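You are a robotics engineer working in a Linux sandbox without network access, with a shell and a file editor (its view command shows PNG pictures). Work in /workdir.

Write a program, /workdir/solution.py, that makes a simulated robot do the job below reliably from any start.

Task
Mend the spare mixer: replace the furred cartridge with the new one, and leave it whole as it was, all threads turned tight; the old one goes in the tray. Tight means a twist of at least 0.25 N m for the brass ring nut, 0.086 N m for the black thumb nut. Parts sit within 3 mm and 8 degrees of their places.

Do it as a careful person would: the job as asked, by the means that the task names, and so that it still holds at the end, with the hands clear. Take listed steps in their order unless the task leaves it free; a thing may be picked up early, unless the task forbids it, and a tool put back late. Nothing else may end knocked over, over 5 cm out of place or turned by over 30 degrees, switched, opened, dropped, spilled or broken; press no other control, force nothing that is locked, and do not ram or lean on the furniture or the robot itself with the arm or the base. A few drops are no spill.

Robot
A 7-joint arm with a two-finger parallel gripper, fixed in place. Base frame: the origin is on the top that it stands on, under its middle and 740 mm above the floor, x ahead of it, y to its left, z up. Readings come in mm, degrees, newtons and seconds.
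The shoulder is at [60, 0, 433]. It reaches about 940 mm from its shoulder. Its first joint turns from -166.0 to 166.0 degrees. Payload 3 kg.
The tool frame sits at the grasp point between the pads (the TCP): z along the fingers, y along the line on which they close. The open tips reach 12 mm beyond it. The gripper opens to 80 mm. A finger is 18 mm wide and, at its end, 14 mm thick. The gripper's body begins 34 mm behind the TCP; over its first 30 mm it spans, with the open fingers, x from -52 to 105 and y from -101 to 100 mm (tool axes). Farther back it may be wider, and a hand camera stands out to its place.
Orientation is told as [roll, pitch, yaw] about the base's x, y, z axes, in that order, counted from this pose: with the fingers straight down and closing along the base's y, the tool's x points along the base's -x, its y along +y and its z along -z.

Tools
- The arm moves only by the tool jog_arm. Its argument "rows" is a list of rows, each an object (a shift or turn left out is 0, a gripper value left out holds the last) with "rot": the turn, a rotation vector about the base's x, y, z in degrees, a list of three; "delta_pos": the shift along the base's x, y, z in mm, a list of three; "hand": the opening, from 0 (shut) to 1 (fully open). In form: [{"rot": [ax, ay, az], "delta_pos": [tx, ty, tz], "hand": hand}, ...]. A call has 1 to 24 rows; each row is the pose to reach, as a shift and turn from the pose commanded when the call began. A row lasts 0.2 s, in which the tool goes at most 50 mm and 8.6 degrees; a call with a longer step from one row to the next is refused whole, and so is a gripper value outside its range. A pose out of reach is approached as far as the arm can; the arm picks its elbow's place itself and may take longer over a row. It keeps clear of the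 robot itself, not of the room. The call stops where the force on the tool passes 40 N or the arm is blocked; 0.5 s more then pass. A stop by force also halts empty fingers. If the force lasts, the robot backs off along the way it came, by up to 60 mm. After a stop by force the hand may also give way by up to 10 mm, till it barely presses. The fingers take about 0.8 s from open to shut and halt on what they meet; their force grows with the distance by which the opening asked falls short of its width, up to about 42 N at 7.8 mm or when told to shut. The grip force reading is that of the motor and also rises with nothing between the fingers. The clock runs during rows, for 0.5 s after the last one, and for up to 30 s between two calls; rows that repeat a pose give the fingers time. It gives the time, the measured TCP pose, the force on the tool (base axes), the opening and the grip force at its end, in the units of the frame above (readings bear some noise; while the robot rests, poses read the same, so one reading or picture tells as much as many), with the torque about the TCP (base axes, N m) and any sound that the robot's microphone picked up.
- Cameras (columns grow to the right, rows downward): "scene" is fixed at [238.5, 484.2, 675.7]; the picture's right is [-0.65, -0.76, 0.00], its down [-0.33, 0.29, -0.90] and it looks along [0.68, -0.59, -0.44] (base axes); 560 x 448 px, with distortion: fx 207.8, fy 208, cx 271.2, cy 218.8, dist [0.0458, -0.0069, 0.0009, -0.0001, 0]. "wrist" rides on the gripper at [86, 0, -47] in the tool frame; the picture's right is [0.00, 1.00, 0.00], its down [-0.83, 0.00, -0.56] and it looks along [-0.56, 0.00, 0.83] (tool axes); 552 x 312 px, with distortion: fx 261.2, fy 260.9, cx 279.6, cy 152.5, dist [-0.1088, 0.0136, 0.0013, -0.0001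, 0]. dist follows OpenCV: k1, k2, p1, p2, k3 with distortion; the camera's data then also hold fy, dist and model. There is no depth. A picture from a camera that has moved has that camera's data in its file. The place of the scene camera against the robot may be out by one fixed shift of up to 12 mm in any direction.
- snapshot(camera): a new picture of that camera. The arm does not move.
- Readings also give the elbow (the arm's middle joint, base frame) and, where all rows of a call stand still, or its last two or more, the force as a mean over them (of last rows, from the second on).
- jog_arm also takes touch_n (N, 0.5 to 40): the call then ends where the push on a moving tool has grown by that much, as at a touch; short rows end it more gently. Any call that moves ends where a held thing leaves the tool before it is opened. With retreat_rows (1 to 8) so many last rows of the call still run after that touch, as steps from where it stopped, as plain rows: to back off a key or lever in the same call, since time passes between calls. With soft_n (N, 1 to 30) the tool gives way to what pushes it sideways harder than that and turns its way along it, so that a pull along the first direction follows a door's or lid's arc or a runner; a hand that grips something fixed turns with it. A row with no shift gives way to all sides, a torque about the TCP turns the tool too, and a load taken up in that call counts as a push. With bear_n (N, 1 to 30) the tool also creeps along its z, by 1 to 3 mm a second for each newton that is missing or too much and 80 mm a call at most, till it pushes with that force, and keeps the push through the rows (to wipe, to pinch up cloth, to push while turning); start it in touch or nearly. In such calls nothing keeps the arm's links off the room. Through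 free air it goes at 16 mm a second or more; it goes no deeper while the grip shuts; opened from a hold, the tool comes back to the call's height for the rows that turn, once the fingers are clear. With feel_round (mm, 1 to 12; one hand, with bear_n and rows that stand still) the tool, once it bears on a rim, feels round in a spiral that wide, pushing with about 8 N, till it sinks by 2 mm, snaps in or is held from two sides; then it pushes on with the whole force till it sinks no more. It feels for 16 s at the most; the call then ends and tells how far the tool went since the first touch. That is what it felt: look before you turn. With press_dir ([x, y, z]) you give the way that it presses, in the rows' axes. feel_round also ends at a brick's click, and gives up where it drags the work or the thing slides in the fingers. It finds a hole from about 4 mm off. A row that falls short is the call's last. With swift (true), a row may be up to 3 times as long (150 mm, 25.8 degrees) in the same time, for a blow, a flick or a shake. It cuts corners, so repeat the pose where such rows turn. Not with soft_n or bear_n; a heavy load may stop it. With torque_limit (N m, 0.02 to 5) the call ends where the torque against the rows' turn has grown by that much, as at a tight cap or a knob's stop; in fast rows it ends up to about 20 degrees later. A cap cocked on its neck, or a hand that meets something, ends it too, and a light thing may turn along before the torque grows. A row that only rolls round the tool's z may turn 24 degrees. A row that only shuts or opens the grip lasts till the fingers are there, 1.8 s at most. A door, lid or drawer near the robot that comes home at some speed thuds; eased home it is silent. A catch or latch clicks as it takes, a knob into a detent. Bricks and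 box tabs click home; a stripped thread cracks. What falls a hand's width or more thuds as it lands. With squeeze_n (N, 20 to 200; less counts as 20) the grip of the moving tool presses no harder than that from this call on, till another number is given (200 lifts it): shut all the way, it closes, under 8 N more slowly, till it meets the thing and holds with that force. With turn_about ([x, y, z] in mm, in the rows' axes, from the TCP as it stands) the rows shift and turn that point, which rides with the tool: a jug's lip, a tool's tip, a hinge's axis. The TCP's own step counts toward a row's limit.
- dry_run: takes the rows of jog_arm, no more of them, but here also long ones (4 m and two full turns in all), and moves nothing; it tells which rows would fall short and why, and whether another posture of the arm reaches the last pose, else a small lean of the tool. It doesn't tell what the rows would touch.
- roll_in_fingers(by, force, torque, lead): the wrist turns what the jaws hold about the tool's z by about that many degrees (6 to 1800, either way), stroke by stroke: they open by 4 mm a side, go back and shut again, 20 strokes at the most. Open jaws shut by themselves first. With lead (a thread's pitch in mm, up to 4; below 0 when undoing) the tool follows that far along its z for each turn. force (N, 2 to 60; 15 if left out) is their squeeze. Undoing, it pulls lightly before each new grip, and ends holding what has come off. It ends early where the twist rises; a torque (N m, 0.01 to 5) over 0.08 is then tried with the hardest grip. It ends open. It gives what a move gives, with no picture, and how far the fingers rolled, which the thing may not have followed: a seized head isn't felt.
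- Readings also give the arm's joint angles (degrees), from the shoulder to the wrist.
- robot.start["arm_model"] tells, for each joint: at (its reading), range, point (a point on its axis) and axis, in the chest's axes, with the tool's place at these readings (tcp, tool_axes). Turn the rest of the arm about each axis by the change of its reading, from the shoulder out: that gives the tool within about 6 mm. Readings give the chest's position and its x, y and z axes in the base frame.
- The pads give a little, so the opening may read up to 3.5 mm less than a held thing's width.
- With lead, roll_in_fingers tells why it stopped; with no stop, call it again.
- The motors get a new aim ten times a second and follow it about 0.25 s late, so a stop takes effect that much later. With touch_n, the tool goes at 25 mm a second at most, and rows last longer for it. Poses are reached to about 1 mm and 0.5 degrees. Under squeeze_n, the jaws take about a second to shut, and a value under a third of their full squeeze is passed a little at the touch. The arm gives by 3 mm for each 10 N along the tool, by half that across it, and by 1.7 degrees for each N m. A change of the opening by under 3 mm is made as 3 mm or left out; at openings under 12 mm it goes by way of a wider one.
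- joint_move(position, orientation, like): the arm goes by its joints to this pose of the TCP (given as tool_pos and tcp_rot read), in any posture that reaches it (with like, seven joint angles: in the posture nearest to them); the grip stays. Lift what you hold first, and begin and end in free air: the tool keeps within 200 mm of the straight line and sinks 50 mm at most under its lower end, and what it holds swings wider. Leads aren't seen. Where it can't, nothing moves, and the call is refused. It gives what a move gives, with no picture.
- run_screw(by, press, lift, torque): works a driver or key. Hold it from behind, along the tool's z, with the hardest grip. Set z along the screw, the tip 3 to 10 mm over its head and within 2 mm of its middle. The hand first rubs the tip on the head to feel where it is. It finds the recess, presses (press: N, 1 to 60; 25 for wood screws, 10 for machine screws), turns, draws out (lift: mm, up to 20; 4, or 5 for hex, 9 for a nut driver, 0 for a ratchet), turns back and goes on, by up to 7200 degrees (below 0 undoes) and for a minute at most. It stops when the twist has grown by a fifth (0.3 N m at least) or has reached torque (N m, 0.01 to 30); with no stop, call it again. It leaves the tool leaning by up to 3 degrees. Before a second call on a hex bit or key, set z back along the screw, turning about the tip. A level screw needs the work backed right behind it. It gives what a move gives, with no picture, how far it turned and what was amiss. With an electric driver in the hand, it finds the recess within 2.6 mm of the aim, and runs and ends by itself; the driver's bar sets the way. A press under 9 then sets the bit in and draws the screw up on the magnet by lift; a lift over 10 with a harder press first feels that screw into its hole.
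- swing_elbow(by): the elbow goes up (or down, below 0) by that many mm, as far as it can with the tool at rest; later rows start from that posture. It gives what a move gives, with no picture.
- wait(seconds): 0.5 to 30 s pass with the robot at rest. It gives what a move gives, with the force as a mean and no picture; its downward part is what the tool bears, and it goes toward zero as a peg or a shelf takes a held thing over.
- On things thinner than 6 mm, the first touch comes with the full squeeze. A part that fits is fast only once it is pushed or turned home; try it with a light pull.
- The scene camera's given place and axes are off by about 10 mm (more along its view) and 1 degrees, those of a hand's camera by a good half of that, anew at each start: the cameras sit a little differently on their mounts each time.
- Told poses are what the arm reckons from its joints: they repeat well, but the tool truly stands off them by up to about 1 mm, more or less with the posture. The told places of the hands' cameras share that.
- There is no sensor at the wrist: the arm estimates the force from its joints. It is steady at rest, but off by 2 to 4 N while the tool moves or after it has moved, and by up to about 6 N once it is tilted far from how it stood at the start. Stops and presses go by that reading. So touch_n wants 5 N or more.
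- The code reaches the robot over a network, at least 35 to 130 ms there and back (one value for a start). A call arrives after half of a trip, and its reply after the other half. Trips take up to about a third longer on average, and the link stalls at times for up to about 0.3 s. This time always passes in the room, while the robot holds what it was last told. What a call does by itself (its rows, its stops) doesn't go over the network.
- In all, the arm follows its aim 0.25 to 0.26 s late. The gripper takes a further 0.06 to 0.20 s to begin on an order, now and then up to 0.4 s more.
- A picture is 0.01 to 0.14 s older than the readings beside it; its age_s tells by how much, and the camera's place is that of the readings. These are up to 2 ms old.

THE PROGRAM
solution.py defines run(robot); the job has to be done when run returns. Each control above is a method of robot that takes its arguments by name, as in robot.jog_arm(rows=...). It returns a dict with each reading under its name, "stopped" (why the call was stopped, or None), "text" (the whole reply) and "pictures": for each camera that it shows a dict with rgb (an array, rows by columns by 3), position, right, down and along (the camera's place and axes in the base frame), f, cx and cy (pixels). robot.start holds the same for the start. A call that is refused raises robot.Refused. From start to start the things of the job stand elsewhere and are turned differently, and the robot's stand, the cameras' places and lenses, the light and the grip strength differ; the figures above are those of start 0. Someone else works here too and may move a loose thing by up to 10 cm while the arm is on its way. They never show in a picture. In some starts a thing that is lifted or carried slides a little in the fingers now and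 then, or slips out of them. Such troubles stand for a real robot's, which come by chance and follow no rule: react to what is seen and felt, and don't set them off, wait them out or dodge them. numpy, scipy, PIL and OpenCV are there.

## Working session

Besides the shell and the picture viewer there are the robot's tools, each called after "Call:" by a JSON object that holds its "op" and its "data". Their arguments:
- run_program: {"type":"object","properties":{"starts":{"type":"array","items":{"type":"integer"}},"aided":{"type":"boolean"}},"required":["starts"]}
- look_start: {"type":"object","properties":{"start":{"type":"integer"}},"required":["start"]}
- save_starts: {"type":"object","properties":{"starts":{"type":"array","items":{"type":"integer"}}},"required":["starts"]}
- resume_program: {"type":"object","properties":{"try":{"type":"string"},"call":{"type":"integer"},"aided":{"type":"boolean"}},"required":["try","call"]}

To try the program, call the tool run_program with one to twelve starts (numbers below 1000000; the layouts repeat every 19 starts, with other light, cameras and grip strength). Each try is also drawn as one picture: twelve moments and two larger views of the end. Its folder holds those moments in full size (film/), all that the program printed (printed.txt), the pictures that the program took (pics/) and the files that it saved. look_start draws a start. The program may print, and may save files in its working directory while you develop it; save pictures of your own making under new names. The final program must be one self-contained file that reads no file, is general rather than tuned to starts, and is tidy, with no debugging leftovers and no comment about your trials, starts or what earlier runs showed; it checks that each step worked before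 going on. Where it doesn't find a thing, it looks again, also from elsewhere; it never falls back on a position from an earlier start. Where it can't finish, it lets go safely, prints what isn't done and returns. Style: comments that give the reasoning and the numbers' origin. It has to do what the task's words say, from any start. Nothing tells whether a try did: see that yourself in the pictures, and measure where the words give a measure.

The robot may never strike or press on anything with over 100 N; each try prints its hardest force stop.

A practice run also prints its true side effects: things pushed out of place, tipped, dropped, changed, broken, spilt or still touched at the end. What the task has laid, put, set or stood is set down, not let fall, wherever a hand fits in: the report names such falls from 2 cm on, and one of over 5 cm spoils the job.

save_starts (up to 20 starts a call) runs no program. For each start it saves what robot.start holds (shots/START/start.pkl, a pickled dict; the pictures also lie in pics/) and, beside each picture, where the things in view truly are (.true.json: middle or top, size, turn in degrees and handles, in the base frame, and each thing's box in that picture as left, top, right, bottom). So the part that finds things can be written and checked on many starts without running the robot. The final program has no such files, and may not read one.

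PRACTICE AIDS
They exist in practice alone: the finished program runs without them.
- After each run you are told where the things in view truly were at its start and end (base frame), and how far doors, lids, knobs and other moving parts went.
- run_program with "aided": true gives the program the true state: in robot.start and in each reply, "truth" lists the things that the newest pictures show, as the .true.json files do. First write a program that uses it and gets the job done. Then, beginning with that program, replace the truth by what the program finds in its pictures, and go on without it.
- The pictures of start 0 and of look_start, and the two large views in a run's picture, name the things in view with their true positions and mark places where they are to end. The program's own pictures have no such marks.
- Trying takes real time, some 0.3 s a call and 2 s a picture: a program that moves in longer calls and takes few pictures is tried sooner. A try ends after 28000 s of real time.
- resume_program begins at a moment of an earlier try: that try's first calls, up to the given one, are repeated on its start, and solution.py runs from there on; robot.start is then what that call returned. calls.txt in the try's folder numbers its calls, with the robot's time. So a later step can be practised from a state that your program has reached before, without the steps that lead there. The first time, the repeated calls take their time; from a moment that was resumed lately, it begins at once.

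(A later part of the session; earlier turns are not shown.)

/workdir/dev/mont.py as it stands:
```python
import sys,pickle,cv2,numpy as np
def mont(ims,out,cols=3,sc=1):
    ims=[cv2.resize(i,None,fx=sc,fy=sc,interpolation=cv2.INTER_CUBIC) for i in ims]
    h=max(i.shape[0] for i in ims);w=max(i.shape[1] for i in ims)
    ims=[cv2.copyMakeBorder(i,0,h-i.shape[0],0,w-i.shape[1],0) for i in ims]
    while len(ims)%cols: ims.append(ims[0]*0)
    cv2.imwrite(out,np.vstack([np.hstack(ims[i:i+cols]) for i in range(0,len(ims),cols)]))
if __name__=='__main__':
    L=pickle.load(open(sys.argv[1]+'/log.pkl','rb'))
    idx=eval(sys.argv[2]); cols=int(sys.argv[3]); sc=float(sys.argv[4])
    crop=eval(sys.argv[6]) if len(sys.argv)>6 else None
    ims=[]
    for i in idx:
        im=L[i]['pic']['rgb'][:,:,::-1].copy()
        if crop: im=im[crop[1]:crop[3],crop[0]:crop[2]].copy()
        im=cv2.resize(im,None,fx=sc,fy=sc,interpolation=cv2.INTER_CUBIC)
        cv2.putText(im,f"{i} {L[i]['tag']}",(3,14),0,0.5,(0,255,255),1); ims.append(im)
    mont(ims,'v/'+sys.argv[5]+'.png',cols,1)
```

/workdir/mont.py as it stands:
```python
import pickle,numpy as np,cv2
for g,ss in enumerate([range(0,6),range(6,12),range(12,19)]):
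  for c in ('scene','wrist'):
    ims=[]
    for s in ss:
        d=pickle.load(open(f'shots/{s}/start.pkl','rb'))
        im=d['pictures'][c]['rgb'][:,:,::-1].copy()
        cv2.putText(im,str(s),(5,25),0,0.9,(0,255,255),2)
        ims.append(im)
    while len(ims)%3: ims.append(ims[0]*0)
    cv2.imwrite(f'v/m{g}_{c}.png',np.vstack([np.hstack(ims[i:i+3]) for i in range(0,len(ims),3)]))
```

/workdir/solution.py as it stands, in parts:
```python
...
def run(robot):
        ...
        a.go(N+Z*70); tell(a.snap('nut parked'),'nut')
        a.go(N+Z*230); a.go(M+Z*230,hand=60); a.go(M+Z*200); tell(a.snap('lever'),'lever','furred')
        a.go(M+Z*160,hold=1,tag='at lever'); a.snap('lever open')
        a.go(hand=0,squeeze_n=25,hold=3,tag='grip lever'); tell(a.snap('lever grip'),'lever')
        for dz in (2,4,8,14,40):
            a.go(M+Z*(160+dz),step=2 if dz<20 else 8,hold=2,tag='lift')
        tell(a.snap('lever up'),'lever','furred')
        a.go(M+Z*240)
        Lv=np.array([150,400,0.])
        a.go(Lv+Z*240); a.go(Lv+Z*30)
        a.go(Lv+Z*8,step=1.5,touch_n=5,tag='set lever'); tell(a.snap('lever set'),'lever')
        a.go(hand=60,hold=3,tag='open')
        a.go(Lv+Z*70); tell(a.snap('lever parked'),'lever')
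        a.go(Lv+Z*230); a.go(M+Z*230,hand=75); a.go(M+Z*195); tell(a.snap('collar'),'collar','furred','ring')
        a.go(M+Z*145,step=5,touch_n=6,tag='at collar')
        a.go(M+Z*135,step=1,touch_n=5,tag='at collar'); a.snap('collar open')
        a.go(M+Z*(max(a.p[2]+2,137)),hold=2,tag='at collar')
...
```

```bash
cd /workdir && python3 - <<'E'
import pickle
for r in ('002','003'):
    L=pickle.load(open(f'/workdir/runs/{r}_start3/log.pkl','rb'))
    for l in L: print(l['tag'],l['reading']['tool_pos'],l['reading']['tcp_rot'],l['reading']['joint angles'],l['reading']['elbow'])
L=pickle.load(open('/workdir/runs/004_start3/log.pkl','rb'))
print({k:v for k,v in L[3]['reading'].items() if k not in('text','truth')})
E
```

```text
m0_56 [281.1, 369.3, 264.3] [0.1, 0.1, 0.0] [63.9, -2.6, -4.9, 150.4, -0.2, 32.1, 59.2] [96.0, 58.0, 752.0]
m45_56 [283.5, 363.8, 263.8] [0.1, 0.0, 45.2] [63.8, -3.0, -5.4, 151.1, -0.3, 32.0, 13.4] [96.1, 55.2, 752.8]
m90_56 [290.3, 360.6, 263.6] [0.3, 0.1, 90.1] [63.7, -2.8, -6.4, 150.8, -0.3, 32.2, -32.6] [97.9, 54.8, 753.1]
m90_89 [290.3, 412.9, 273.1] [0.0, 33.2, 89.9] [72.6, 17.4, -7.1, 118.6, -11.5, 75.1, -18.5] [120.8, 162.0, 710.1]
m180_56 [299.4, 369.7, 264.3] [0.0, 0.1, -179.7] [61.6, -1.1, -4.6, 148.5, -0.4, 32.5, -122.9] [102.0, 64.0, 751.0]
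m180_35 [348.5, 370.0, 265.2] [-0.1, -20.8, -179.8] [55.1, 9.0, -7.7, 132.3, 20.1, 55.0, -146.8] [144.0, 100.1, 731.9]
l-105 [16.4, 370.7, 294.0] [0.2, -10.6, 170.0] [77.7, -17.7, 18.1, 160.4, 26.9, 36.9, -96.6] [30.2, -15.0, 757.9]
l105 [53.6, 577.6, 293.2] [0.3, -10.7, 170.1] [72.0, 15.4, 17.0, 121.5, 9.1, 42.8, -88.4] [87.1, 160.0, 717.0]
l-140_60 [-78.4, 351.0, 293.7] [0.0, -10.7, 170.0] [91.4, -18.1, 20.4, 161.4, 28.8, 33.3, -82.8] [31.8, -25.1, 756.8]
l0_60 [-53.5, 490.2, 293.1] [0.4, -10.7, 170.1] [83.2, 3.5, 18.1, 138.2, 15.5, 36.0, -81.3] [46.0, 100.0, 744.1]
l140_60 [-29.0, 627.9, 293.6] [0.4, -10.7, 170.1] [84.5, 23.2, 12.4, 109.7, 7.8, 45.4, -79.6] [61.0, 198.9, 692.1]
cf180 [486.1, 528.2, 228.3] [0.3, -0.2, -179.9] [54.3, 36.7, -3.6, 96.4, 2.9, 47.3, -130.7] [212.9, 204.1, 636.9]
cf120 [455.3, 476.7, 228.1] [-0.3, 0.0, 120.0] [66.2, 28.7, -16.5, 112.0, 11.9, 40.6, -77.5] [171.1, 193.0, 672.0]
cf60 [396.0, 476.7, 228.2] [0.1, 0.0, 60.0] [81.1, 25.5, -26.5, 119.7, 18.1, 38.6, -17.4] [128.0, 194.0, 687.0]
cf0 [366.3, 528.1, 228.4] [-0.1, 0.2, -0.1] [94.5, 32.5, -36.3, 112.7, 27.6, 43.8, 42.0] [91.1, 228.9, 663.9]
c0 [439.4, 529.1, 120.8] [-0.1, 0.3, 0.2] [80.1, 49.5, -27.6, 99.7, 34.0, 39.5, 33.6] [146.9, 277.0, 582.1]
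c-45 [435.2, 518.6, 120.3] [0.1, 0.4, -45.1] [86.7, 51.2, -34.7, 101.9, 43.3, 40.8, 73.0] [123.0, 286.0, 578.0]
nutopen [290.0, 369.7, 180.8] [0.1, 0.1, 90.1] [68.6, 12.1, -9.3, 149.2, 6.0, 19.0, -36.3] [126.1, 130.9, 725.2]
nutgrip [290.3, 369.8, 180.9] [0.1, 0.1, 90.1] [68.5, 12.1, -9.3, 149.2, 5.9, 19.1, -36.3] [126.1, 130.9, 725.2]
roll [290.4, 369.8, 181.2] [0.0, 0.1, -90.7] [9.8, 17.3, 42.6, 147.8, -31.9, 22.3, -188.4] [201.1, 81.0, 716.9]
roll [290.4, 370.3, 181.6] [0.1, 0.2, -90.7] [1.2, 20.5, 50.1, 146.9, -40.1, 24.7, -182.5] [219.1, 67.0, 710.0]
roll [290.3, 370.1, 181.7] [0.3, 0.2, -90.6] [-3.6, 23.0, 54.3, 146.4, -45.5, 26.6, -178.7] [232.0, 56.0, 704.9]
roll [290.3, 369.4, 186.7] [0.3, 0.1, -70.7] [-10.3, 26.0, 60.5, 146.0, -50.1, 29.9, -195.8] [245.0, 39.0, 699.0]
lift [290.0, 369.4, 217.0] [0.2, 0.1, -70.7] [-21.3, 24.9, 72.9, 146.9, -46.2, 34.0, -198.6] [233.0, 17.2, 709.1]
{'stopped': None, 'time_s': 150.2, 'tool_pos': [301.0, 356.7, 172.8], 'tcp_rot': [0.6, -0.2, -42.5], 'contact_force': [0.2, 4.1, 3.9], 'ft_torque': [0.12, -0.03, -0.13], 'opening': 40.0, 'grip_force': 1.2, 'joint angles': [-33.5, 78.6, 79.9, 142.8, -91.7, 74.7, -208.9], 'elbow': [365.1, -105.0, 481.1], 'out of reach, approached as far as the arm can': 'row 1 (row 1: joint 7 at its end (1 is at the shoulder); short by 23.0 mm and 0.0 degrees)', "joints allow a turn about the tool's z of": [320.0, 0.0], 'chest position': [0.1, -0.1, 433.0], 'chest axes': [[1.0, 0.0, 0.0], [0.0, 1.0, 0.0], [0.0, 0.0, 1.0]], 'heard': 'thud', 'stops so far': '1, the hardest at 116 N'}
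```

```bash
cd /workdir
cat > dev/base.py <<'E'
import numpy as np, cv2, pickle, time, json
from scipy.spatial.transform import Rotation as Rot
R0=np.diag([-1.,1.,-1.]); Z=np.array([0,0,1.])
def rz(a): return Rot.from_euler('z',a,degrees=True).as_matrix()
def ry(a): return Rot.from_euler('y',a,degrees=True).as_matrix()
def pose_of(r):
    return np.array(r['tool_pos'],float), Rot.from_euler('xyz',r['tcp_rot'],degrees=True).as_matrix()@R0
def att(yaw,pitch=0): return rz(yaw)@ry(pitch)@R0
def wrap(a): return (a+180)%360-180
def unit(v): v=np.asarray(v,float); return v/np.linalg.norm(v)
class A:
    def __init__(s,robot):
        s.r=robot; s.last=robot.start if 'tool_pos' in robot.start else robot.wait(seconds=0.5); s.sync(); s.log=[]
    def say(s,tag,r=None):
        r=r or s.last
        ex=[l for l in r['text'].split('\n') if not l.startswith(('elbow','chest','joint','time_s','tool_pos','tcp_rot','contact_force','ft_torque','opening','grip_force','mean force','stops so'))]
        print(tag,'|t',r.get('time_s'),'p',*r.get('tool_pos'),'r',*r.get('tcp_rot'),'F',*r.get('contact_force'),'T',*r.get('ft_torque'),'o',r.get('opening'),'g',r.get('grip_force'),'q3',r['joint angles'][2],*[e[:90] for e in ex])
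    def sync(s):
        s.p,s.R=pose_of(s.last)
        y=np.degrees(np.arctan2(-s.R[0,1],s.R[1,1])); g=np.degrees(np.arctan2(s.p[1],s.p[0]-60))-s.last['joint angles'][6]
        s.yaw=g+wrap(y-g); m=rz(-y)@s.R@R0; s.pitch=np.degrees(np.arctan2(m[0,2],m[2,2]))
        if abs(s.pitch)<1.5: s.pitch=0
    @property
    def at(s): return np.array(s.last['tool_pos'],float)
    def rows(s,poses,tag=None,**kw):
        """poses: (p,yaw,pitch,hand)"""
        for k in range(0,len(poses),24):
            ch=poses[k:k+24]; rows=[]
            for p,y,pi,h in ch:
                q=dict(delta_pos=list(map(float,p-s.p)),rot=list(map(float,Rot.from_matrix(att(y,pi)@s.R.T).as_rotvec(degrees=True))))
                if h is not None: q['hand']=float(h/80)
                rows.append(q)
            s.last=s.r.jog_arm(rows=rows,**kw)
            s.p,s.yaw,s.pitch=np.array(p,float),y,pi; s.R=att(y,pi)
            if 'out of reach' in s.last['text'] or 'passed its limit' in s.last['text']:
                s.say('SHORT'); raise RuntimeError('short')
            if s.last['stopped']:
                s.sync(); break
        if tag or s.last['stopped']: s.say(str(tag)+' '+str(np.round(p,1)))
        return s.last
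    def go(s,p=None,yaw=None,pitch=None,hand=None,step=40,astep=8,hold=0,tag=None,**kw):
        p=s.p if p is None else np.asarray(p,float); yaw=s.yaw if yaw is None else yaw; pitch=s.pitch if pitch is None else pitch
        n=max(1,int(np.ceil(max(np.linalg.norm(p-s.p)/step,np.hypot(yaw-s.yaw,pitch-s.pitch)/astep))))
        P=[(s.p+(p-s.p)*i/n,s.yaw+(yaw-s.yaw)*i/n,s.pitch+(pitch-s.pitch)*i/n,hand) for i in range(1,n+1)]
        return s.rows(P+[P[-1]]*hold,tag,**kw)
    def snap(s,tag,cam='wrist'):
        r=s.r.snapshot(camera=cam)
        pic=r['pictures'][cam]
        s.log.append(dict(tag=tag,pic=pic,reading={k:v for k,v in s.last.items() if k!='pictures'},snap={k:v for k,v in r.items() if k!='pictures'}))
        return r
    def save(s): pickle.dump(s.log,open('log.pkl','wb'))
def truth(r): return {t['name']:t for t in r.get('truth',[])}
def tell(r,*names):
    for n,t in truth(r).items():
        if any(k in n for k in names): print('      T',n,t.get('centre'),t.get('size'),'yaw',t.get('yaw'),'tilt',t.get('tilt'),t.get('foot_top_z'))
def run(robot):
    a=A(robot)
    try: script(a,robot)
    finally: a.save()
E
cat > dev/e3.py <<'E'
def script(a,robot):
        M=np.array([290.2,370,0.])
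        a.go(M+Z*230,-30,hand=34)
        a.go(M+Z*181,hold=1,tag='at')
        z=181
        for i in range(10):
            a.go(hand=0,squeeze_n=30)
            a.go(yaw=210,astep=24)
            z0=a.at[2]
            a.go(M+Z*(z+3),hold=1,tag='pull')
            if a.at[2]>z+2.3 and i>3 and a.last['contact_force'][2]>-3: break
            z+=0.47
            a.go(M+Z*z)
            a.go(hand=27); a.go(yaw=-30,astep=24,tag='back')
        a.go(M+Z*230,step=8,touch_n=10,tag='lift')
        a.go(yaw=90,astep=24)
        tell(a.snap('nut held'),'nut')
        N=np.array([365,225,0.])
        a.go(N+Z*230); a.go(N+Z*40); a.snap('nut low')
        a.go(N+Z*18,step=1.5,touch_n=5,tag='set nut'); a.snap('nut set')
        a.go(hand=40,hold=2,tag='open')
        a.go(N+Z*70); tell(a.snap('nut parked'),'nut')
        a.go(N+Z*230); a.go(M+Z*230,hand=60); a.go(M+Z*200); tell(a.snap('lever'),'lever','furred')
        a.go(M+Z*160,hold=1,step=10,tag='at lever'); a.snap('lever open')
        a.go(hand=0,squeeze_n=25,hold=3,tag='grip lever'); tell(a.snap('lever grip'),'lever')
        for dz in (2,4,8,14,40):
            a.go(M+Z*(160+dz),step=2 if dz<20 else 8,hold=2,tag='lift')
        tell(a.snap('lever up'),'lever','furred')
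        a.go(M+Z*240)
        Lv=np.array([150,400,0.])
        a.go(Lv+Z*240); a.go(Lv+Z*30)
        a.go(Lv+Z*8,step=1.5,touch_n=5,tag='set lever'); tell(a.snap('lever set'),'lever')
        a.go(hand=60,hold=3,tag='open')
        a.go(Lv+Z*70); tell(a.snap('lever parked'),'lever')
        a.go(Lv+Z*230); a.go(M+Z*230,hand=75); a.go(M+Z*195); tell(a.snap('collar'),'collar','furred','ring')
        a.go(M+Z*145,step=5,touch_n=6,tag='at collar')
        a.go(M+Z*135,step=1,touch_n=5,tag='at collar'); a.snap('collar open')
        a.go(M+Z*(max(a.p[2]+2,137)),hold=2,tag='at collar')
        a.go(hand=0,squeeze_n=40,hold=3,tag='grip collar'); tell(a.snap('collar grip'),'collar')
        z=a.p[2]
        for dz in (2,4,6,8,14,60):
            a.go(M+Z*(z+dz),step=1 if dz<20 else 8,hold=2,tag='lift')
        tell(a.snap('collar up'),'collar','furred','ring','mixer')
E
sed -i 's/Lv=np.array(\[150,400,0.\])/Lv=np.array([140,440,0.])/' dev/e3.py
cat dev/base.py dev/e3.py > solution.py
```

```text
(no output)
```

Call:
{"op": "run_program", "data": {"starts": [3], "aided": true}}

```text
start 3: the program ran to its end; ended at 102 s after 79 calls; force stops 0; side effects: mixer dome is still touched; picture: runs/005_start3/film.png
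truly, at the start (base frame, mm): new cartridge middle [426.0, 528.0, 40.0], turned 115.0 degrees; chrome tap lever middle [290.0, 403.0, 161.0], turned 90.0 degrees; chrome collar middle [290.0, 370.0, 127.0], turned 90.0 degrees; black thumb nut middle [290.0, 370.0, 174.0], turned 90.0 degrees; tray top [290.0, 645.0, 14.0], turned 90.0 degrees; spare mixer middle [290.0, 401.0, 67.0], turned 90.0 degrees; tap parts board middle [290.0, 400.0, 5.0], turned 90.0 degrees; tap leaflet middle [-61.0, 491.0, 133.0], turned 80.0 degrees; tray middle [290.0, 645.0, 24.0], turned 90.0 degrees
truly, at the end (base frame, mm): new cartridge middle [426.0, 528.0, 40.0], turned 115.0 degrees; chrome tap lever middle [140.0, 474.0, 15.0], turned 90.0 degrees; brass ring nut middle [290.0, 370.0, 125.0], turned 90.0 degrees; chrome collar middle [289.0, 369.0, 187.0], turned 90.0 degrees; black thumb nut middle [365.0, 224.0, 17.0], turned 90.0 degrees; furred cartridge middle [290.0, 371.0, 135.0], turned 90.0 degrees; spare mixer middle [290.0, 401.0, 67.0], turned 90.0 degrees; tap parts board middle [290.0, 400.0, 5.0], turned 90.0 degrees; tray middle [290.0, 645.0, 24.0], turned 90.0 degrees; tap leaflet middle [-61.0, 491.0, 133.0], turned 80.0 degrees
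.1 -0.1 90.0 F 0.3 0.5 0.6 T 0.02 0.26 0.0 o 39.4 g 22.0 q3 9.2 stopped in row 13: the force on the tool changed by as much as was asked; the commanded po
      T chrome tap lever [140.0, 474.0, 15.0] [107.0, 40.0, 30.0] yaw 90.0 tilt 1 [-2.0, 31.0]
open [140.2 440.7  14.1] |t 80.4 p 140.2 440.7 14.0 r 0.1 -0.1 90.0 F 0.5 0.5 1.1 T 0.02 0.24 -0.02 o 59.4 g 0.1 q3 9.2
      T chrome tap lever [140.0, 474.0, 15.0] [107.0, 40.0, 30.0] yaw 90.0 tilt 0 [0.0, 30.0]
      T chrome collar [290.0, 370.0, 127.0] [53.0, 53.0, 28.0] yaw 90.0 tilt 0 [113.0, 142.0]
      T furred cartridge [290.0, 371.0, 135.0] [38.0, 35.0, 80.0] yaw 90.0 tilt 0 [95.0, 175.0]
at collar [290.2 370.  145. ] |t 87.6 p 290.2 369.1 145.3 r -0.1 0.0 90.0 F -0.5 -1.2 1.4 T 0.2 -0.26 -0.07 o 75.6 g 0.0 q3 27.3
at collar [290.2 370.  135. ] |t 89.7 p 290.4 369.2 140.9 r -0.1 -0.1 90.0 F 0.8 -0.6 0.7 T 0.23 0.1 -0.02 o 75.6 g 0.1 q3 26.3 stopped in row 8: the force on the tool changed by as much as was asked; the commanded pos
at collar [290.2 370.  142.9] |t 90.9 p 290.3 370.6 142.8 r -0.1 -0.1 90.0 F 1.8 0.6 0.4 T 0.11 0.09 -0.24 o 75.6 g 0.0 q3 26.7
grip collar [290.2 370.  142.9] |t 92.6 p 290.3 370.6 142.8 r -0.1 -0.1 90.0 F 1.7 0.5 0.4 T 0.11 0.09 -0.24 o 52.1 g 38.3 q3 26.7
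      T chrome collar [290.0, 370.0, 127.0] [53.0, 53.0, 28.0] yaw 90.0 tilt 0 [113.0, 142.0]
lift [290.2 370.  144.9] |t 94.0 p 290.3 370.6 142.8 r -0.1 -0.1 90.0 F 2.0 1.5 -6.3 T 0.15 0.08 -0.24 o 52.1 g 37.6 q3 26.8
lift [290.2 370.  146.9] |t 95.4 p 290.2 370.6 147.1 r -0.1 -0.1 90.0 F 1.0 -1.0 -0.1 T 0.41 -0.04 -0.3 o 52.1 g 38.0 q3 27.6 heard: pop
lift [290.2 370.  148.9] |t 96.7 p 290.2 370.5 148.6 r -0.1 -0.1 90.0 F 2.3 -0.1 0.1 T 0.06 0.15 -0.14 o 52.1 g 37.7 q3 28.1
lift [290.2 370.  150.9] |t 98.1 p 290.1 370.5 150.7 r -0.1 -0.1 90.0 F 1.2 -0.1 -0.5 T 0.04 0.24 -0.07 o 52.1 g 37.9 q3 28.6
lift [290.2 370.  156.9] |t 100.2 p 289.9 370.1 156.9 r -0.1 -0.1 90.0 F 1.4 -2.2 -0.9 T 0.55 0.18 -0.33 o 52.1 g 37.9 q3 30.0
lift [290.2 370.  202.9] |t 102.4 p 289.5 369.9 202.7 r -0.2 0.4 90.0 F 0.2 -1.2 -0.1 T 0.25 -0.14 -0.15 o 52.1 g 38.0 q3 40.5
      T brass ring nut [290.0, 370.0, 125.0] [47.0, 47.0, 16.0] yaw 90.0 tilt 0 [117.0, 133.0]
      T chrome collar [289.0, 369.0, 187.0] [53.0, 53.0, 28.0] yaw 90.0 tilt 0 [173.0, 202.0]
      T furred cartridge [290.0, 371.0, 135.0] [38.0, 35.0, 80.0] yaw 90.0 tilt 0 [95.0, 175.0]
      T spare mixer [290.0, 401.0, 67.0] [173.0, 120.0, 115.0] yaw 90.0 tilt 0 [10.0, 125.0]
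```

```bash
cd /workdir; R=$(ls -d runs/* | tail -1); head -c -1900 $R/printed.txt;  tail -1 $R/calls.txt
```

```text
at [290.2 370.  181. ] |t 2.7 p 290.2 370.1 181.3 r -0.1 0.1 -29.9 F 0.1 0.2 -0.2 T 0.03 0.03 0.05 o 34.3 g 0.0 q3 -2.8
pull [290.2 370.  184. ] |t 8.1 p 290.1 370.0 181.8 r 0.1 0.0 -149.9 F -0.6 -0.1 -6.1 T 0.31 0.05 -0.17 o 17.3 g 26.0 q3 36.6
back [290.2 370.  181.5] |t 12.3 p 290.2 370.1 181.6 r 0.0 0.0 -30.6 F -0.1 -1.1 0.0 T 0.34 0.14 -0.11 o 27.3 g 0.0 q3 -1.5
pull [290.2 370.  184.5] |t 17.0 p 289.9 370.1 182.1 r 0.1 0.1 -150.0 F 3.0 1.6 -9.2 T 0.19 0.18 -0.1 o 16.5 g 26.6 q3 35.8
back [290.2 370.  181.9] |t 21.4 p 290.4 370.1 182.2 r 0.1 0.0 -30.2 F -0.6 0.4 0.4 T 0.1 0.11 0.04 o 26.7 g 0.2 q3 -1.8
pull [290.2 370.  184.9] |t 26.0 p 289.9 369.7 182.6 r 0.0 0.2 -150.2 F 0.8 0.3 -7.1 T 0.42 -0.05 -0.21 o 17.3 g 25.7 q3 36.9
back [290.2 370.  182.4] |t 30.3 p 289.9 369.9 182.7 r 0.1 0.1 -30.3 F 0.5 0.7 -1.2 T 0.05 -0.01 -0.21 o 27.3 g 0.0 q3 -3.6
pull [290.2 370.  185.4] |t 35.0 p 290.4 369.9 183.1 r 0.1 0.0 -149.9 F 1.9 1.4 -6.3 T 0.07 0.05 -0.1 o 17.0 g 26.5 q3 36.1
back [290.2 370.  182.9] |t 39.3 p 290.1 369.7 183.3 r 0.0 -0.1 -30.5 F -0.9 -0.1 -0.2 T 0.21 -0.13 -0.2 o 27.0 g 0.1 q3 -1.4
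pull [290.2 370.  185.9] |t 44.2 p 289.8 370.0 185.6 r 0.2 0.0 -150.0 F 0.4 -0.8 -0.3 T 0.29 0.05 -0.06 o 16.5 g 27.2 q3 35.8
lift [290.2 370.  230. ] |t 46.5 p 289.9 370.2 229.7 r 0.2 0.0 -150.1 F 1.0 -0.7 -0.7 T 0.4 0.03 -0.34 o 16.5 g 27.9 q3 44.4
      T black thumb nut [290.0, 369.0, 223.0] [18.0, 18.0, 14.0] yaw 91.0 tilt 0 [216.0, 230.0]
set nut [365. 225.  18.] |t 54.4 p 365.0 224.8 24.3 r 0.1 0.0 90.0 F 0.8 -0.9 -0.7 T 0.23 -0.05 -0.05 o 16.5 g 27.4 q3 -6.3 stopped in row 13: the force on the tool changed by as much as was asked; the commanded po
open [365.  224.8  24.3] |t 55.8 p 365.0 224.8 24.2 r 0.1 0.0 90.0 F 0.7 -0.9 -0.7 T 0.23 -0.06 -0.06 o 39.7 g 0.2 q3 -6.3
      T black thumb nut [365.0, 224.0, 17.0] [18.0, 18.0, 14.0] yaw 90.0 tilt 0 [10.0, 24.0]
      T chrome tap lever [290.0, 404.0, 160.0] [107.0, 40.0, 30.0] yaw 90.0 tilt 3 [142.0, 178.0]
      T furred cartridge [290.0, 371.0, 135.0] [38.0, 35.0, 80.0] yaw 90.0 tilt 0 [95.0, 175.0]
at lever [290.2 370.  160. ] |t 62.3 p 290.1 370.1 159.7 r 0.1 -0.1 90.0 F 0.4 -0.8 -0.7 T 0.27 0.02 -0.09 o 59.7 g 0.0 q3 29.7
grip lever [290.2 370.  160. ] |t 64.5 p 290.2 370.1 159.8 r 0.1 -0.1 90.0 F 0.4 -0.7 -0.6 T 0.28 0.0 -0.08 o 39.4 g 22.5 q3 29.7
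      T chrome tap lever [290.0, 404.0, 160.0] [107.0, 40.0, 30.0] yaw 90.0 tilt 3 [142.0, 178.0]
lift [290.2 370.  162. ] |t 65.7 p 290.0 369.8 161.3 r 0.1 0.0 90.0 F 0.1 0.2 -1.1 T 0.17 -0.01 -0.2 o 39.4 g 22.0 q3 30.1
lift [290.2 370.  164. ] |t 66.8 p 290.1 369.8 163.0 r 0.1 0.0 90.0 F 0.0 0.2 -1.6 T -0.01 0.02 -0.08 o 39.4 g 22.5 q3 30.5
lift [290.2 370.  168. ] |t 68.2 p 289.9 369.7 167.6 r 0.1 0.0 90.0 F 1.3 -0.5 -3.3 T 0.21 0.15 -0.07 o 39.4 g 23.0 q3 31.5
lift [290.2 370.  174. ] |t 69.7 p 290.0 370.1 173.7 r 0.1 0.0 90.0 F 0.8 -0.1 -2.0 T 0.15 0.11 -0.34 o 39.4 g 22.7 q3 32.9
lift [290.2 370.  200. ] |t 71.5 p 290.5 370.2 199.5 r 0.1 0.0 90.0 F -0.9 -1.8 -1.4 T 0.37 -0.11 -0.2 o 39.4 g 22.6 q3 38.8
      T chrome tap lever [290.0, 404.0, 200.0] [107.0, 40.0, 30.0] yaw 90.0 tilt 3 [182.0, 218.0]
      T furred cartridge [290.0, 371.0, 135.0] [38.0, 35.0, 80.0] yaw 90.0 tilt 0 [95.0, 175.0]
set lever [140. 440.   8.] |t 79.0 p 140.2 440.7 14.1 r 0.1 -0.1 90.0 F 0.3 0.5 0.6 T 0.02 0.26 0.0 o 39.4 g 22.0 q3 9.2 stopped in row 13: the force on the tool changed by as much as was asked; the commanded po
      T chrome tap lever [140.0, 474.0, 15.0] [107.0, 40.0, 30.0] yaw 90.0 tilt 1 [-2.0, 31.0]
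open [140.2 440.7  14.1] |t 80.4 p 140.2 440.7 14.0 r 0.1 -0.1 90.0 F 0.5 0.5 1.1 T 0.02 0.24 -0.02 o 59.4 g 0.1 q3 9.2
      T chrome tap lever [140.0, 474.0, 15.0] [107.0, 40.0, 30.0] yaw 90.0 tilt 0 [0.0, 30.0]
      T chrome collar [290.0, 370.0, 127.0] [53.0, 53.0, 28.0] yaw 90.0 tilt 0 [113.0, 142.0]
      T furred cartridge [290.0, 371.0, 1379 102.4 s snapshot
```

```bash
cd /workdir && python3 dev/mont.py runs/005_start3 '[0,2,3,4,5,7,8,9,10,11,12,13]' 4 1.6 a '(130,60,430,312)'
```

```text
(no output)
```

View /workdir/v/a.png

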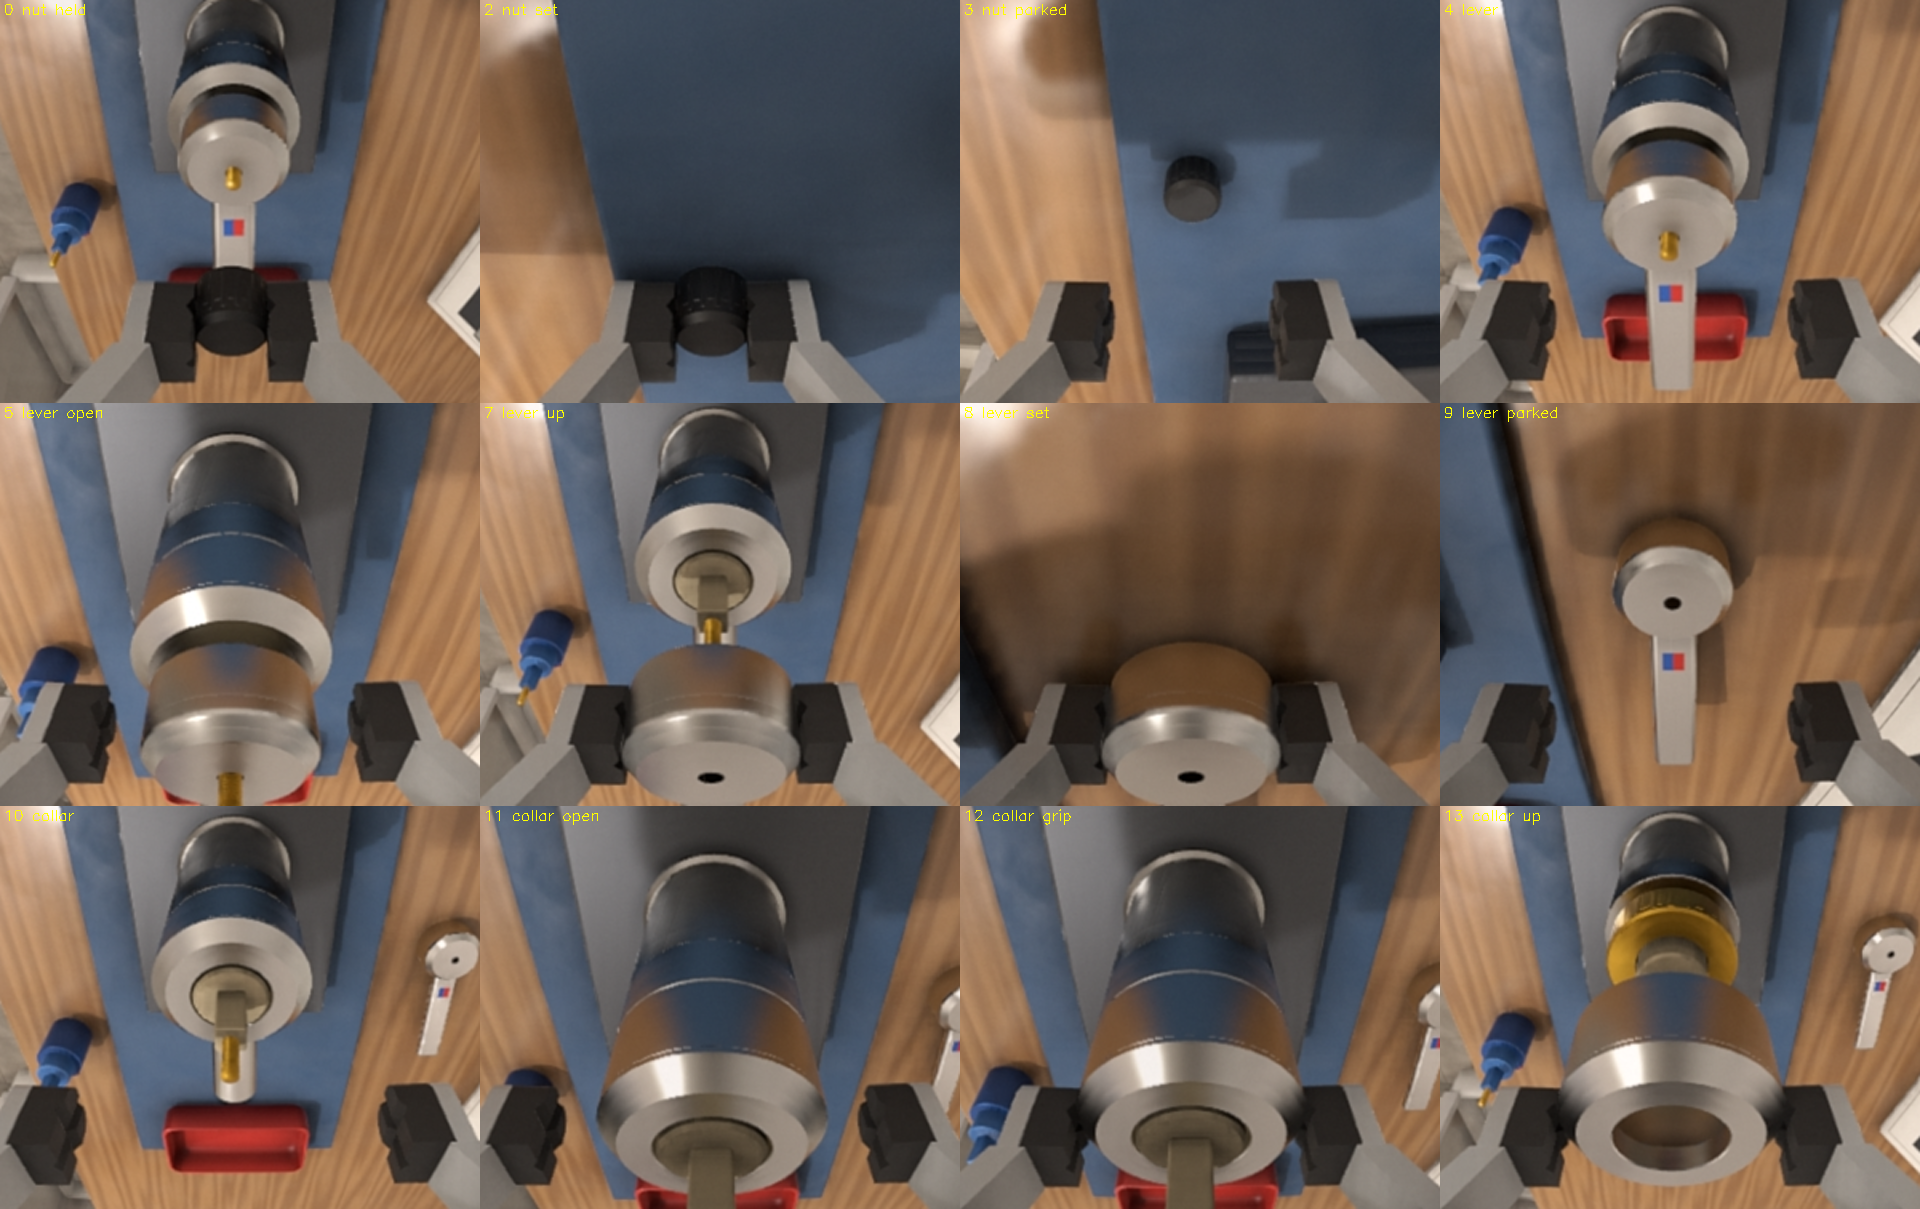

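```bash
cd /workdir && cat > dev/e4.py <<'E'
def script(a,robot):
        M=np.array([290.2,370,0.])
        a.go(M+Z*230)
        a.last=robot.swing_elbow(by=100); a.say('swing'); print(a.last['joint angles'])
        a.last=robot.joint_move(position=[290,370,230],orientation=[0,0,90],like=[58,5,0,150,0,25,-32]); a.say('jm'); a.sync(); print(a.last['joint angles'])
        C=np.array([300,215,0.])
        a.go(C+Z*230); a.go(C+Z*55)
        a.go(C+Z*30,step=1.5,touch_n=5,tag='set collar'); a.snap('collar set')
        a.go(hand=72,hold=2)
        a.go(C+Z*90); tell(a.snap('collar parked'),'collar')
        a.go(C+Z*230); a.go(M+Z*230,hand=65); a.go(M+Z*195); tell(a.snap('ring'),'ring')
        a.go(M+Z*146,-30,step=10)
        a.go(M+Z*138,step=0.7,touch_n=5,tag='palm'); z=a.at[2]+0.4
        for i in range(10):
            a.go(M+Z*z,hold=1)
            a.go(hand=0,squeeze_n=200,tag='grip')
            if i==0: a.snap('ring grip')
            a.go(yaw=210,astep=24,tag='turn')
            a.go(M+Z*(z+3.5),hold=1,tag='pull')
            tell(a.snap('ring pull'),'ring')
            if a.last['opening']<40: return
            if a.at[2]>z+2.8 and i>1 and a.last['contact_force'][2]>-3: break
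            a.go(M+Z*(z+1))
            a.go(hand=58); a.go(yaw=-30,astep=24)
        a.go(M+Z*220,step=8,touch_n=10,tag='lift')
        a.go(yaw=90,astep=24)
        tell(a.snap('ring held'),'ring','furred')
E
cat dev/base.py dev/e4.py > solution.py
```

```text
(no output)
```

Call:
{"op": "resume_program", "data": {"try": "005_start3", "call": 78, "aided": true}}

```text
start 3: the program ran to its end; ended at 179 s after 57 calls; force stops 0; side effects: mixer nut is still touched; picture: runs/006_start3/film.png
truly, at the start (base frame, mm): new cartridge middle [426.0, 528.0, 40.0], turned 115.0 degrees; chrome tap lever middle [290.0, 403.0, 161.0], turned 90.0 degrees; chrome collar middle [290.0, 370.0, 127.0], turned 90.0 degrees; black thumb nut middle [290.0, 370.0, 174.0], turned 90.0 degrees; tray top [290.0, 645.0, 14.0], turned 90.0 degrees; spare mixer middle [290.0, 401.0, 67.0], turned 90.0 degrees; tap parts board middle [290.0, 400.0, 5.0], turned 90.0 degrees; tap leaflet middle [-61.0, 491.0, 133.0], turned 80.0 degrees; tray middle [290.0, 645.0, 24.0], turned 90.0 degrees
truly, at the end (base frame, mm): new cartridge middle [426.0, 528.0, 40.0], turned 115.0 degrees; chrome tap lever middle [140.0, 474.0, 15.0], turned 90.0 degrees; brass ring nut middle [290.0, 370.0, 208.0], turned 90.0 degrees; chrome collar middle [300.0, 215.0, 24.0], turned 90.0 degrees; black thumb nut middle [365.0, 224.0, 17.0], turned 90.0 degrees; furred cartridge middle [290.0, 371.0, 135.0], turned 90.0 degrees; tray top [290.0, 645.0, 14.0], turned 90.0 degrees; spare mixer middle [290.0, 401.0, 67.0], turned 90.0 degrees; tap parts board middle [290.0, 400.0, 5.0], turned 90.0 degrees; tray middle [290.0, 645.0, 24.0], turned 90.0 degrees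; tap leaflet middle [-61.0, 491.0, 133.0], turned 80.0 degrees
.9 F 1.8 -1.5 2.5 T 0.24 0.04 -0.19 o 45.1 g 38.1 q3 30.2
pull [290.2 370.  144.9] |t 131.9 p 290.0 370.0 142.3 r 0.0 0.1 -150.0 F 2.4 0.0 -6.4 T 0.43 0.07 -0.12 o 45.1 g 38.2 q3 30.2
      T brass ring nut [290.0, 370.0, 126.0] [47.0, 47.0, 16.0] yaw -30.0 tilt 0 [118.0, 134.0]
grip [290.2 370.  141.4] |t 138.7 p 290.3 369.9 141.0 r 0.0 0.1 -30.1 F -0.8 -1.4 0.7 T 0.26 -0.18 0.03 o 45.9 g 38.0 q3 -13.8
turn [290.2 370.  141.4] |t 141.2 p 289.9 370.1 141.7 r 0.0 0.2 -149.9 F 0.9 -1.9 3.3 T 0.3 0.21 -0.16 o 45.9 g 37.7 q3 29.8
pull [290.2 370.  144.9] |t 142.2 p 289.9 370.0 141.7 r 0.0 0.2 -150.2 F 2.4 1.0 -8.7 T 0.4 0.19 -0.1 o 45.9 g 38.1 q3 29.7
      T brass ring nut [290.0, 370.0, 127.0] [47.0, 47.0, 16.0] yaw -151.0 tilt 0 [119.0, 135.0]
grip [290.2 370.  141.4] |t 149.1 p 290.2 369.9 141.0 r 0.0 0.1 -30.3 F 0.3 0.3 0.5 T 0.02 0.09 -0.02 o 46.2 g 38.2 q3 -12.3
turn [290.2 370.  141.4] |t 151.6 p 290.0 369.7 142.0 r 0.0 0.1 -149.7 F 1.5 -1.1 3.0 T 0.18 0.23 -0.15 o 46.2 g 38.3 q3 31.3
pull [290.2 370.  144.9] |t 152.6 p 290.0 369.7 142.0 r 0.0 0.0 -149.9 F 3.8 2.4 -9.5 T 0.2 0.2 -0.15 o 46.2 g 37.3 q3 31.3
      T brass ring nut [290.0, 370.0, 128.0] [47.0, 47.0, 16.0] yaw 90.0 tilt 0 [120.0, 136.0]
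grip [290.2 370.  141.4] |t 159.5 p 290.2 370.0 141.3 r 0.1 0.0 -30.1 F 0.0 -0.7 0.6 T 0.21 -0.04 -0.1 o 46.2 g 38.4 q3 -12.7
turn [290.2 370.  141.4] |t 162.1 p 290.2 369.9 142.2 r 0.1 0.3 -149.9 F 1.6 -2.9 4.8 T 0.42 -0.05 -0.07 o 46.2 g 37.6 q3 30.6
pull [290.2 370.  144.9] |t 163.1 p 290.3 369.9 142.2 r 0.0 0.2 -150.0 F 1.8 -0.8 -4.4 T 0.49 -0.05 -0.05 o 46.2 g 38.1 q3 30.6
      T brass ring nut [290.0, 370.0, 129.0] [47.0, 47.0, 16.0] yaw -30.0 tilt 0 [121.0, 137.0]
grip [290.2 370.  141.4] |t 170.0 p 290.2 370.0 140.9 r 0.1 0.2 -30.1 F 1.0 -1.5 -0.1 T 0.31 0.01 0.05 o 45.9 g 37.9 q3 -11.3
turn [290.2 370.  141.4] |t 172.5 p 289.9 370.3 141.5 r 0.3 -0.1 -149.9 F -0.5 -0.5 0.2 T 0.21 -0.27 -0.07 o 45.9 g 38.1 q3 31.1
pull [290.2 370.  144.9] |t 173.5 p 289.7 370.1 144.6 r 0.2 -0.2 -150.2 F 0.4 -0.3 -0.4 T 0.19 -0.1 -0.28 o 45.9 g 37.8 q3 31.7
      T brass ring nut [290.0, 370.0, 132.0] [47.0, 47.0, 16.0] yaw -150.0 tilt 0 [124.0, 141.0]
lift [290.2 370.  220. ] |t 177.1 p 289.6 369.9 219.1 r 0.3 -0.2 -150.2 F 0.4 -0.1 -1.8 T 0.13 -0.08 -0.15 o 45.9 g 37.8 q3 51.5
      T brass ring nut [290.0, 370.0, 208.0] [47.0, 47.0, 16.0] yaw 90.0 tilt 0 [199.0, 216.0]
      T furred cartridge [290.0, 371.0, 135.0] [38.0, 35.0, 80.0] yaw 90.0 tilt 0 [95.0, 175.0]
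```

```bash
cd /workdir; R=$(ls -d runs/* | tail -1); head -c -1900 $R/printed.txt;  tail -1 $R/calls.txt
```

```text
swing |t 104.0 p 290.4 370.0 229.3 r -0.1 -0.1 90.0 F 1.4 -0.5 -0.6 T 0.16 0.11 -0.11 o 52.1 g 37.7 q3 45.8 out of reach, approached as far as the arm can: row 1
[10.9, 5.4, 45.8, 149.8, -8.7, 26.6, -25.7]
jm |t 106.1 p 289.8 369.9 229.6 r 0.2 0.3 89.9 F 0.8 -0.8 0.2 T 0.28 0.13 -0.12 o 52.1 g 37.7 q3 2.7
[55.4, 3.7, 2.7, 149.6, -0.5, 27.1, -31.4]
set collar [300. 215.  30.] |t 112.1 p 300.0 215.4 39.4 r -0.2 -0.2 89.9 F 0.9 0.0 1.2 T 0.07 -0.02 0.05 o 52.1 g 37.4 q3 2.7 stopped in row 13: the force on the tool changed by as much as was asked; the commanded po
      T chrome collar [300.0, 215.0, 24.0] [53.0, 53.0, 28.0] yaw 90.0 tilt 0 [10.0, 39.0]
      T brass ring nut [290.0, 370.0, 125.0] [47.0, 47.0, 16.0] yaw 90.0 tilt 0 [117.0, 133.0]
palm [290.2 370.  138. ] |t 125.7 p 290.7 369.8 141.0 r -0.1 -0.1 -29.8 F 0.6 -0.7 2.0 T 0.28 0.19 -0.03 o 65.1 g 0.0 q3 -14.2 stopped in row 10: the force on the tool changed by as much as was asked; the commanded po
grip [290.2 370.  141.4] |t 128.4 p 290.3 370.0 141.5 r 0.0 -0.1 -29.8 F 0.1 0.1 1.2 T -0.22 0.2 -0.13 o 45.1 g 37.8 q3 -14.3
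turn [290.2 370.  141.4] |t 131.0 p 290.0 370.0 142.3 r 0.0 0.1 -149.9 F 1.8 -1.5 2.5 T 0.24 0.04 -0.19 o 45.1 g 38.1 q3 30.2
pull [290.2 370.  144.9] |t 131.9 p 290.0 370.0 142.3 r 0.0 0.1 -150.0 F 2.4 0.0 -6.4 T 0.43 0.07 -0.12 o 45.1 g 38.2 q3 30.2
      T brass ring nut [290.0, 370.0, 126.0] [47.0, 47.0, 16.0] yaw -30.0 tilt 0 [118.0, 134.0]
grip [290.2 370.  141.4] |t 138.7 p 290.3 369.9 141.0 r 0.0 0.1 -30.1 F -0.8 -1.4 0.7 T 0.26 -0.18 0.03 o 45.9 g 38.0 q3 -13.8
turn [290.2 370.  141.4] |t 141.2 p 289.9 370.1 141.7 r 0.0 0.2 -149.9 F 0.9 -1.9 3.3 T 0.3 0.21 -0.16 o 45.9 g 37.7 q3 29.8
pull [290.2 370.  144.9] |t 142.2 p 289.9 370.0 141.7 r 0.0 0.2 -150135 178.7 s snapshot
```

```bash
cd /workdir
cat > dev/e5.py <<'E'
def script(a,robot):
        M=np.array([290.2,370,0.])
        a.last=robot.joint_move(position=[290,370,230],orientation=[0,0,90],like=[58,5,0,150,0,25,-32]); a.say('jm'); a.sync()
        C=np.array([372,290,0.])+[0,-140,0]
        a.go(C+Z*230); a.go(C+Z*45)
        a.go(C+Z*20,step=1.5,touch_n=5,tag='set ring'); a.snap('ring set')
        a.go(hand=65,hold=2)
        a.go(C+Z*90); tell(a.snap('ring parked'),'ring')
        a.go(C+Z*230); a.go(M+Z*230,hand=40); a.go(M+Z*195); tell(a.snap('old'),'furred')
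        a.go(yaw=225,astep=24); a.snap('old225'); a.go(yaw=180,astep=24); a.snap('old180')
        a.go(M+Z*157,step=10,hold=1)
        a.go(hand=0,squeeze_n=200,tag='grip'); a.snap('old grip')
        for dz in (2,4,8,14,25,50):
            a.go(M+Z*(157+dz),step=2 if dz<20 else 5,hold=2,tag='lift')
        tell(a.snap('old up'),'furred')
        T=np.array([290,645,0.])
        a.go(M+Z*250); a.go(T+Z*250); a.go(T+Z*90)
        a.go(T+Z*65,step=1.5,touch_n=5,tag='set old'); a.snap('old set')
        a.go(hand=45,hold=2); a.go(T+Z*130); tell(a.snap('old parked'),'furred')
        a.go(T+Z*230); a.go(M+Z*230); a.go(M+Z*160); a.snap('empty180'); a.go(yaw=90,astep=24); a.snap('empty90'); a.go(yaw=240,astep=24); a.snap('empty240')
        a.go(M+Z*230,205)
        N=np.array([426,528,0.])-rz(115)@[1.5,0,0]
        a.go(N+Z*230); a.go(N+Z*110); a.snap('new')
        a.go(N+Z*62,step=10,hold=1); a.snap('new open')
        a.go(hand=0,squeeze_n=200,tag='grip'); tell(a.snap('new grip'),'new')
        a.go(N+Z*230); a.go(M+Z*230,180); a.go(M+Z*195,hold=1,tag='over'); tell(a.snap('new over'),'new')
        a.go(M+Z*150,step=2,touch_n=8,tag='insert'); tell(a.snap('new in'),'new')
E
cat dev/base.py dev/e5.py > solution.py
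```

```text
(no output)
```

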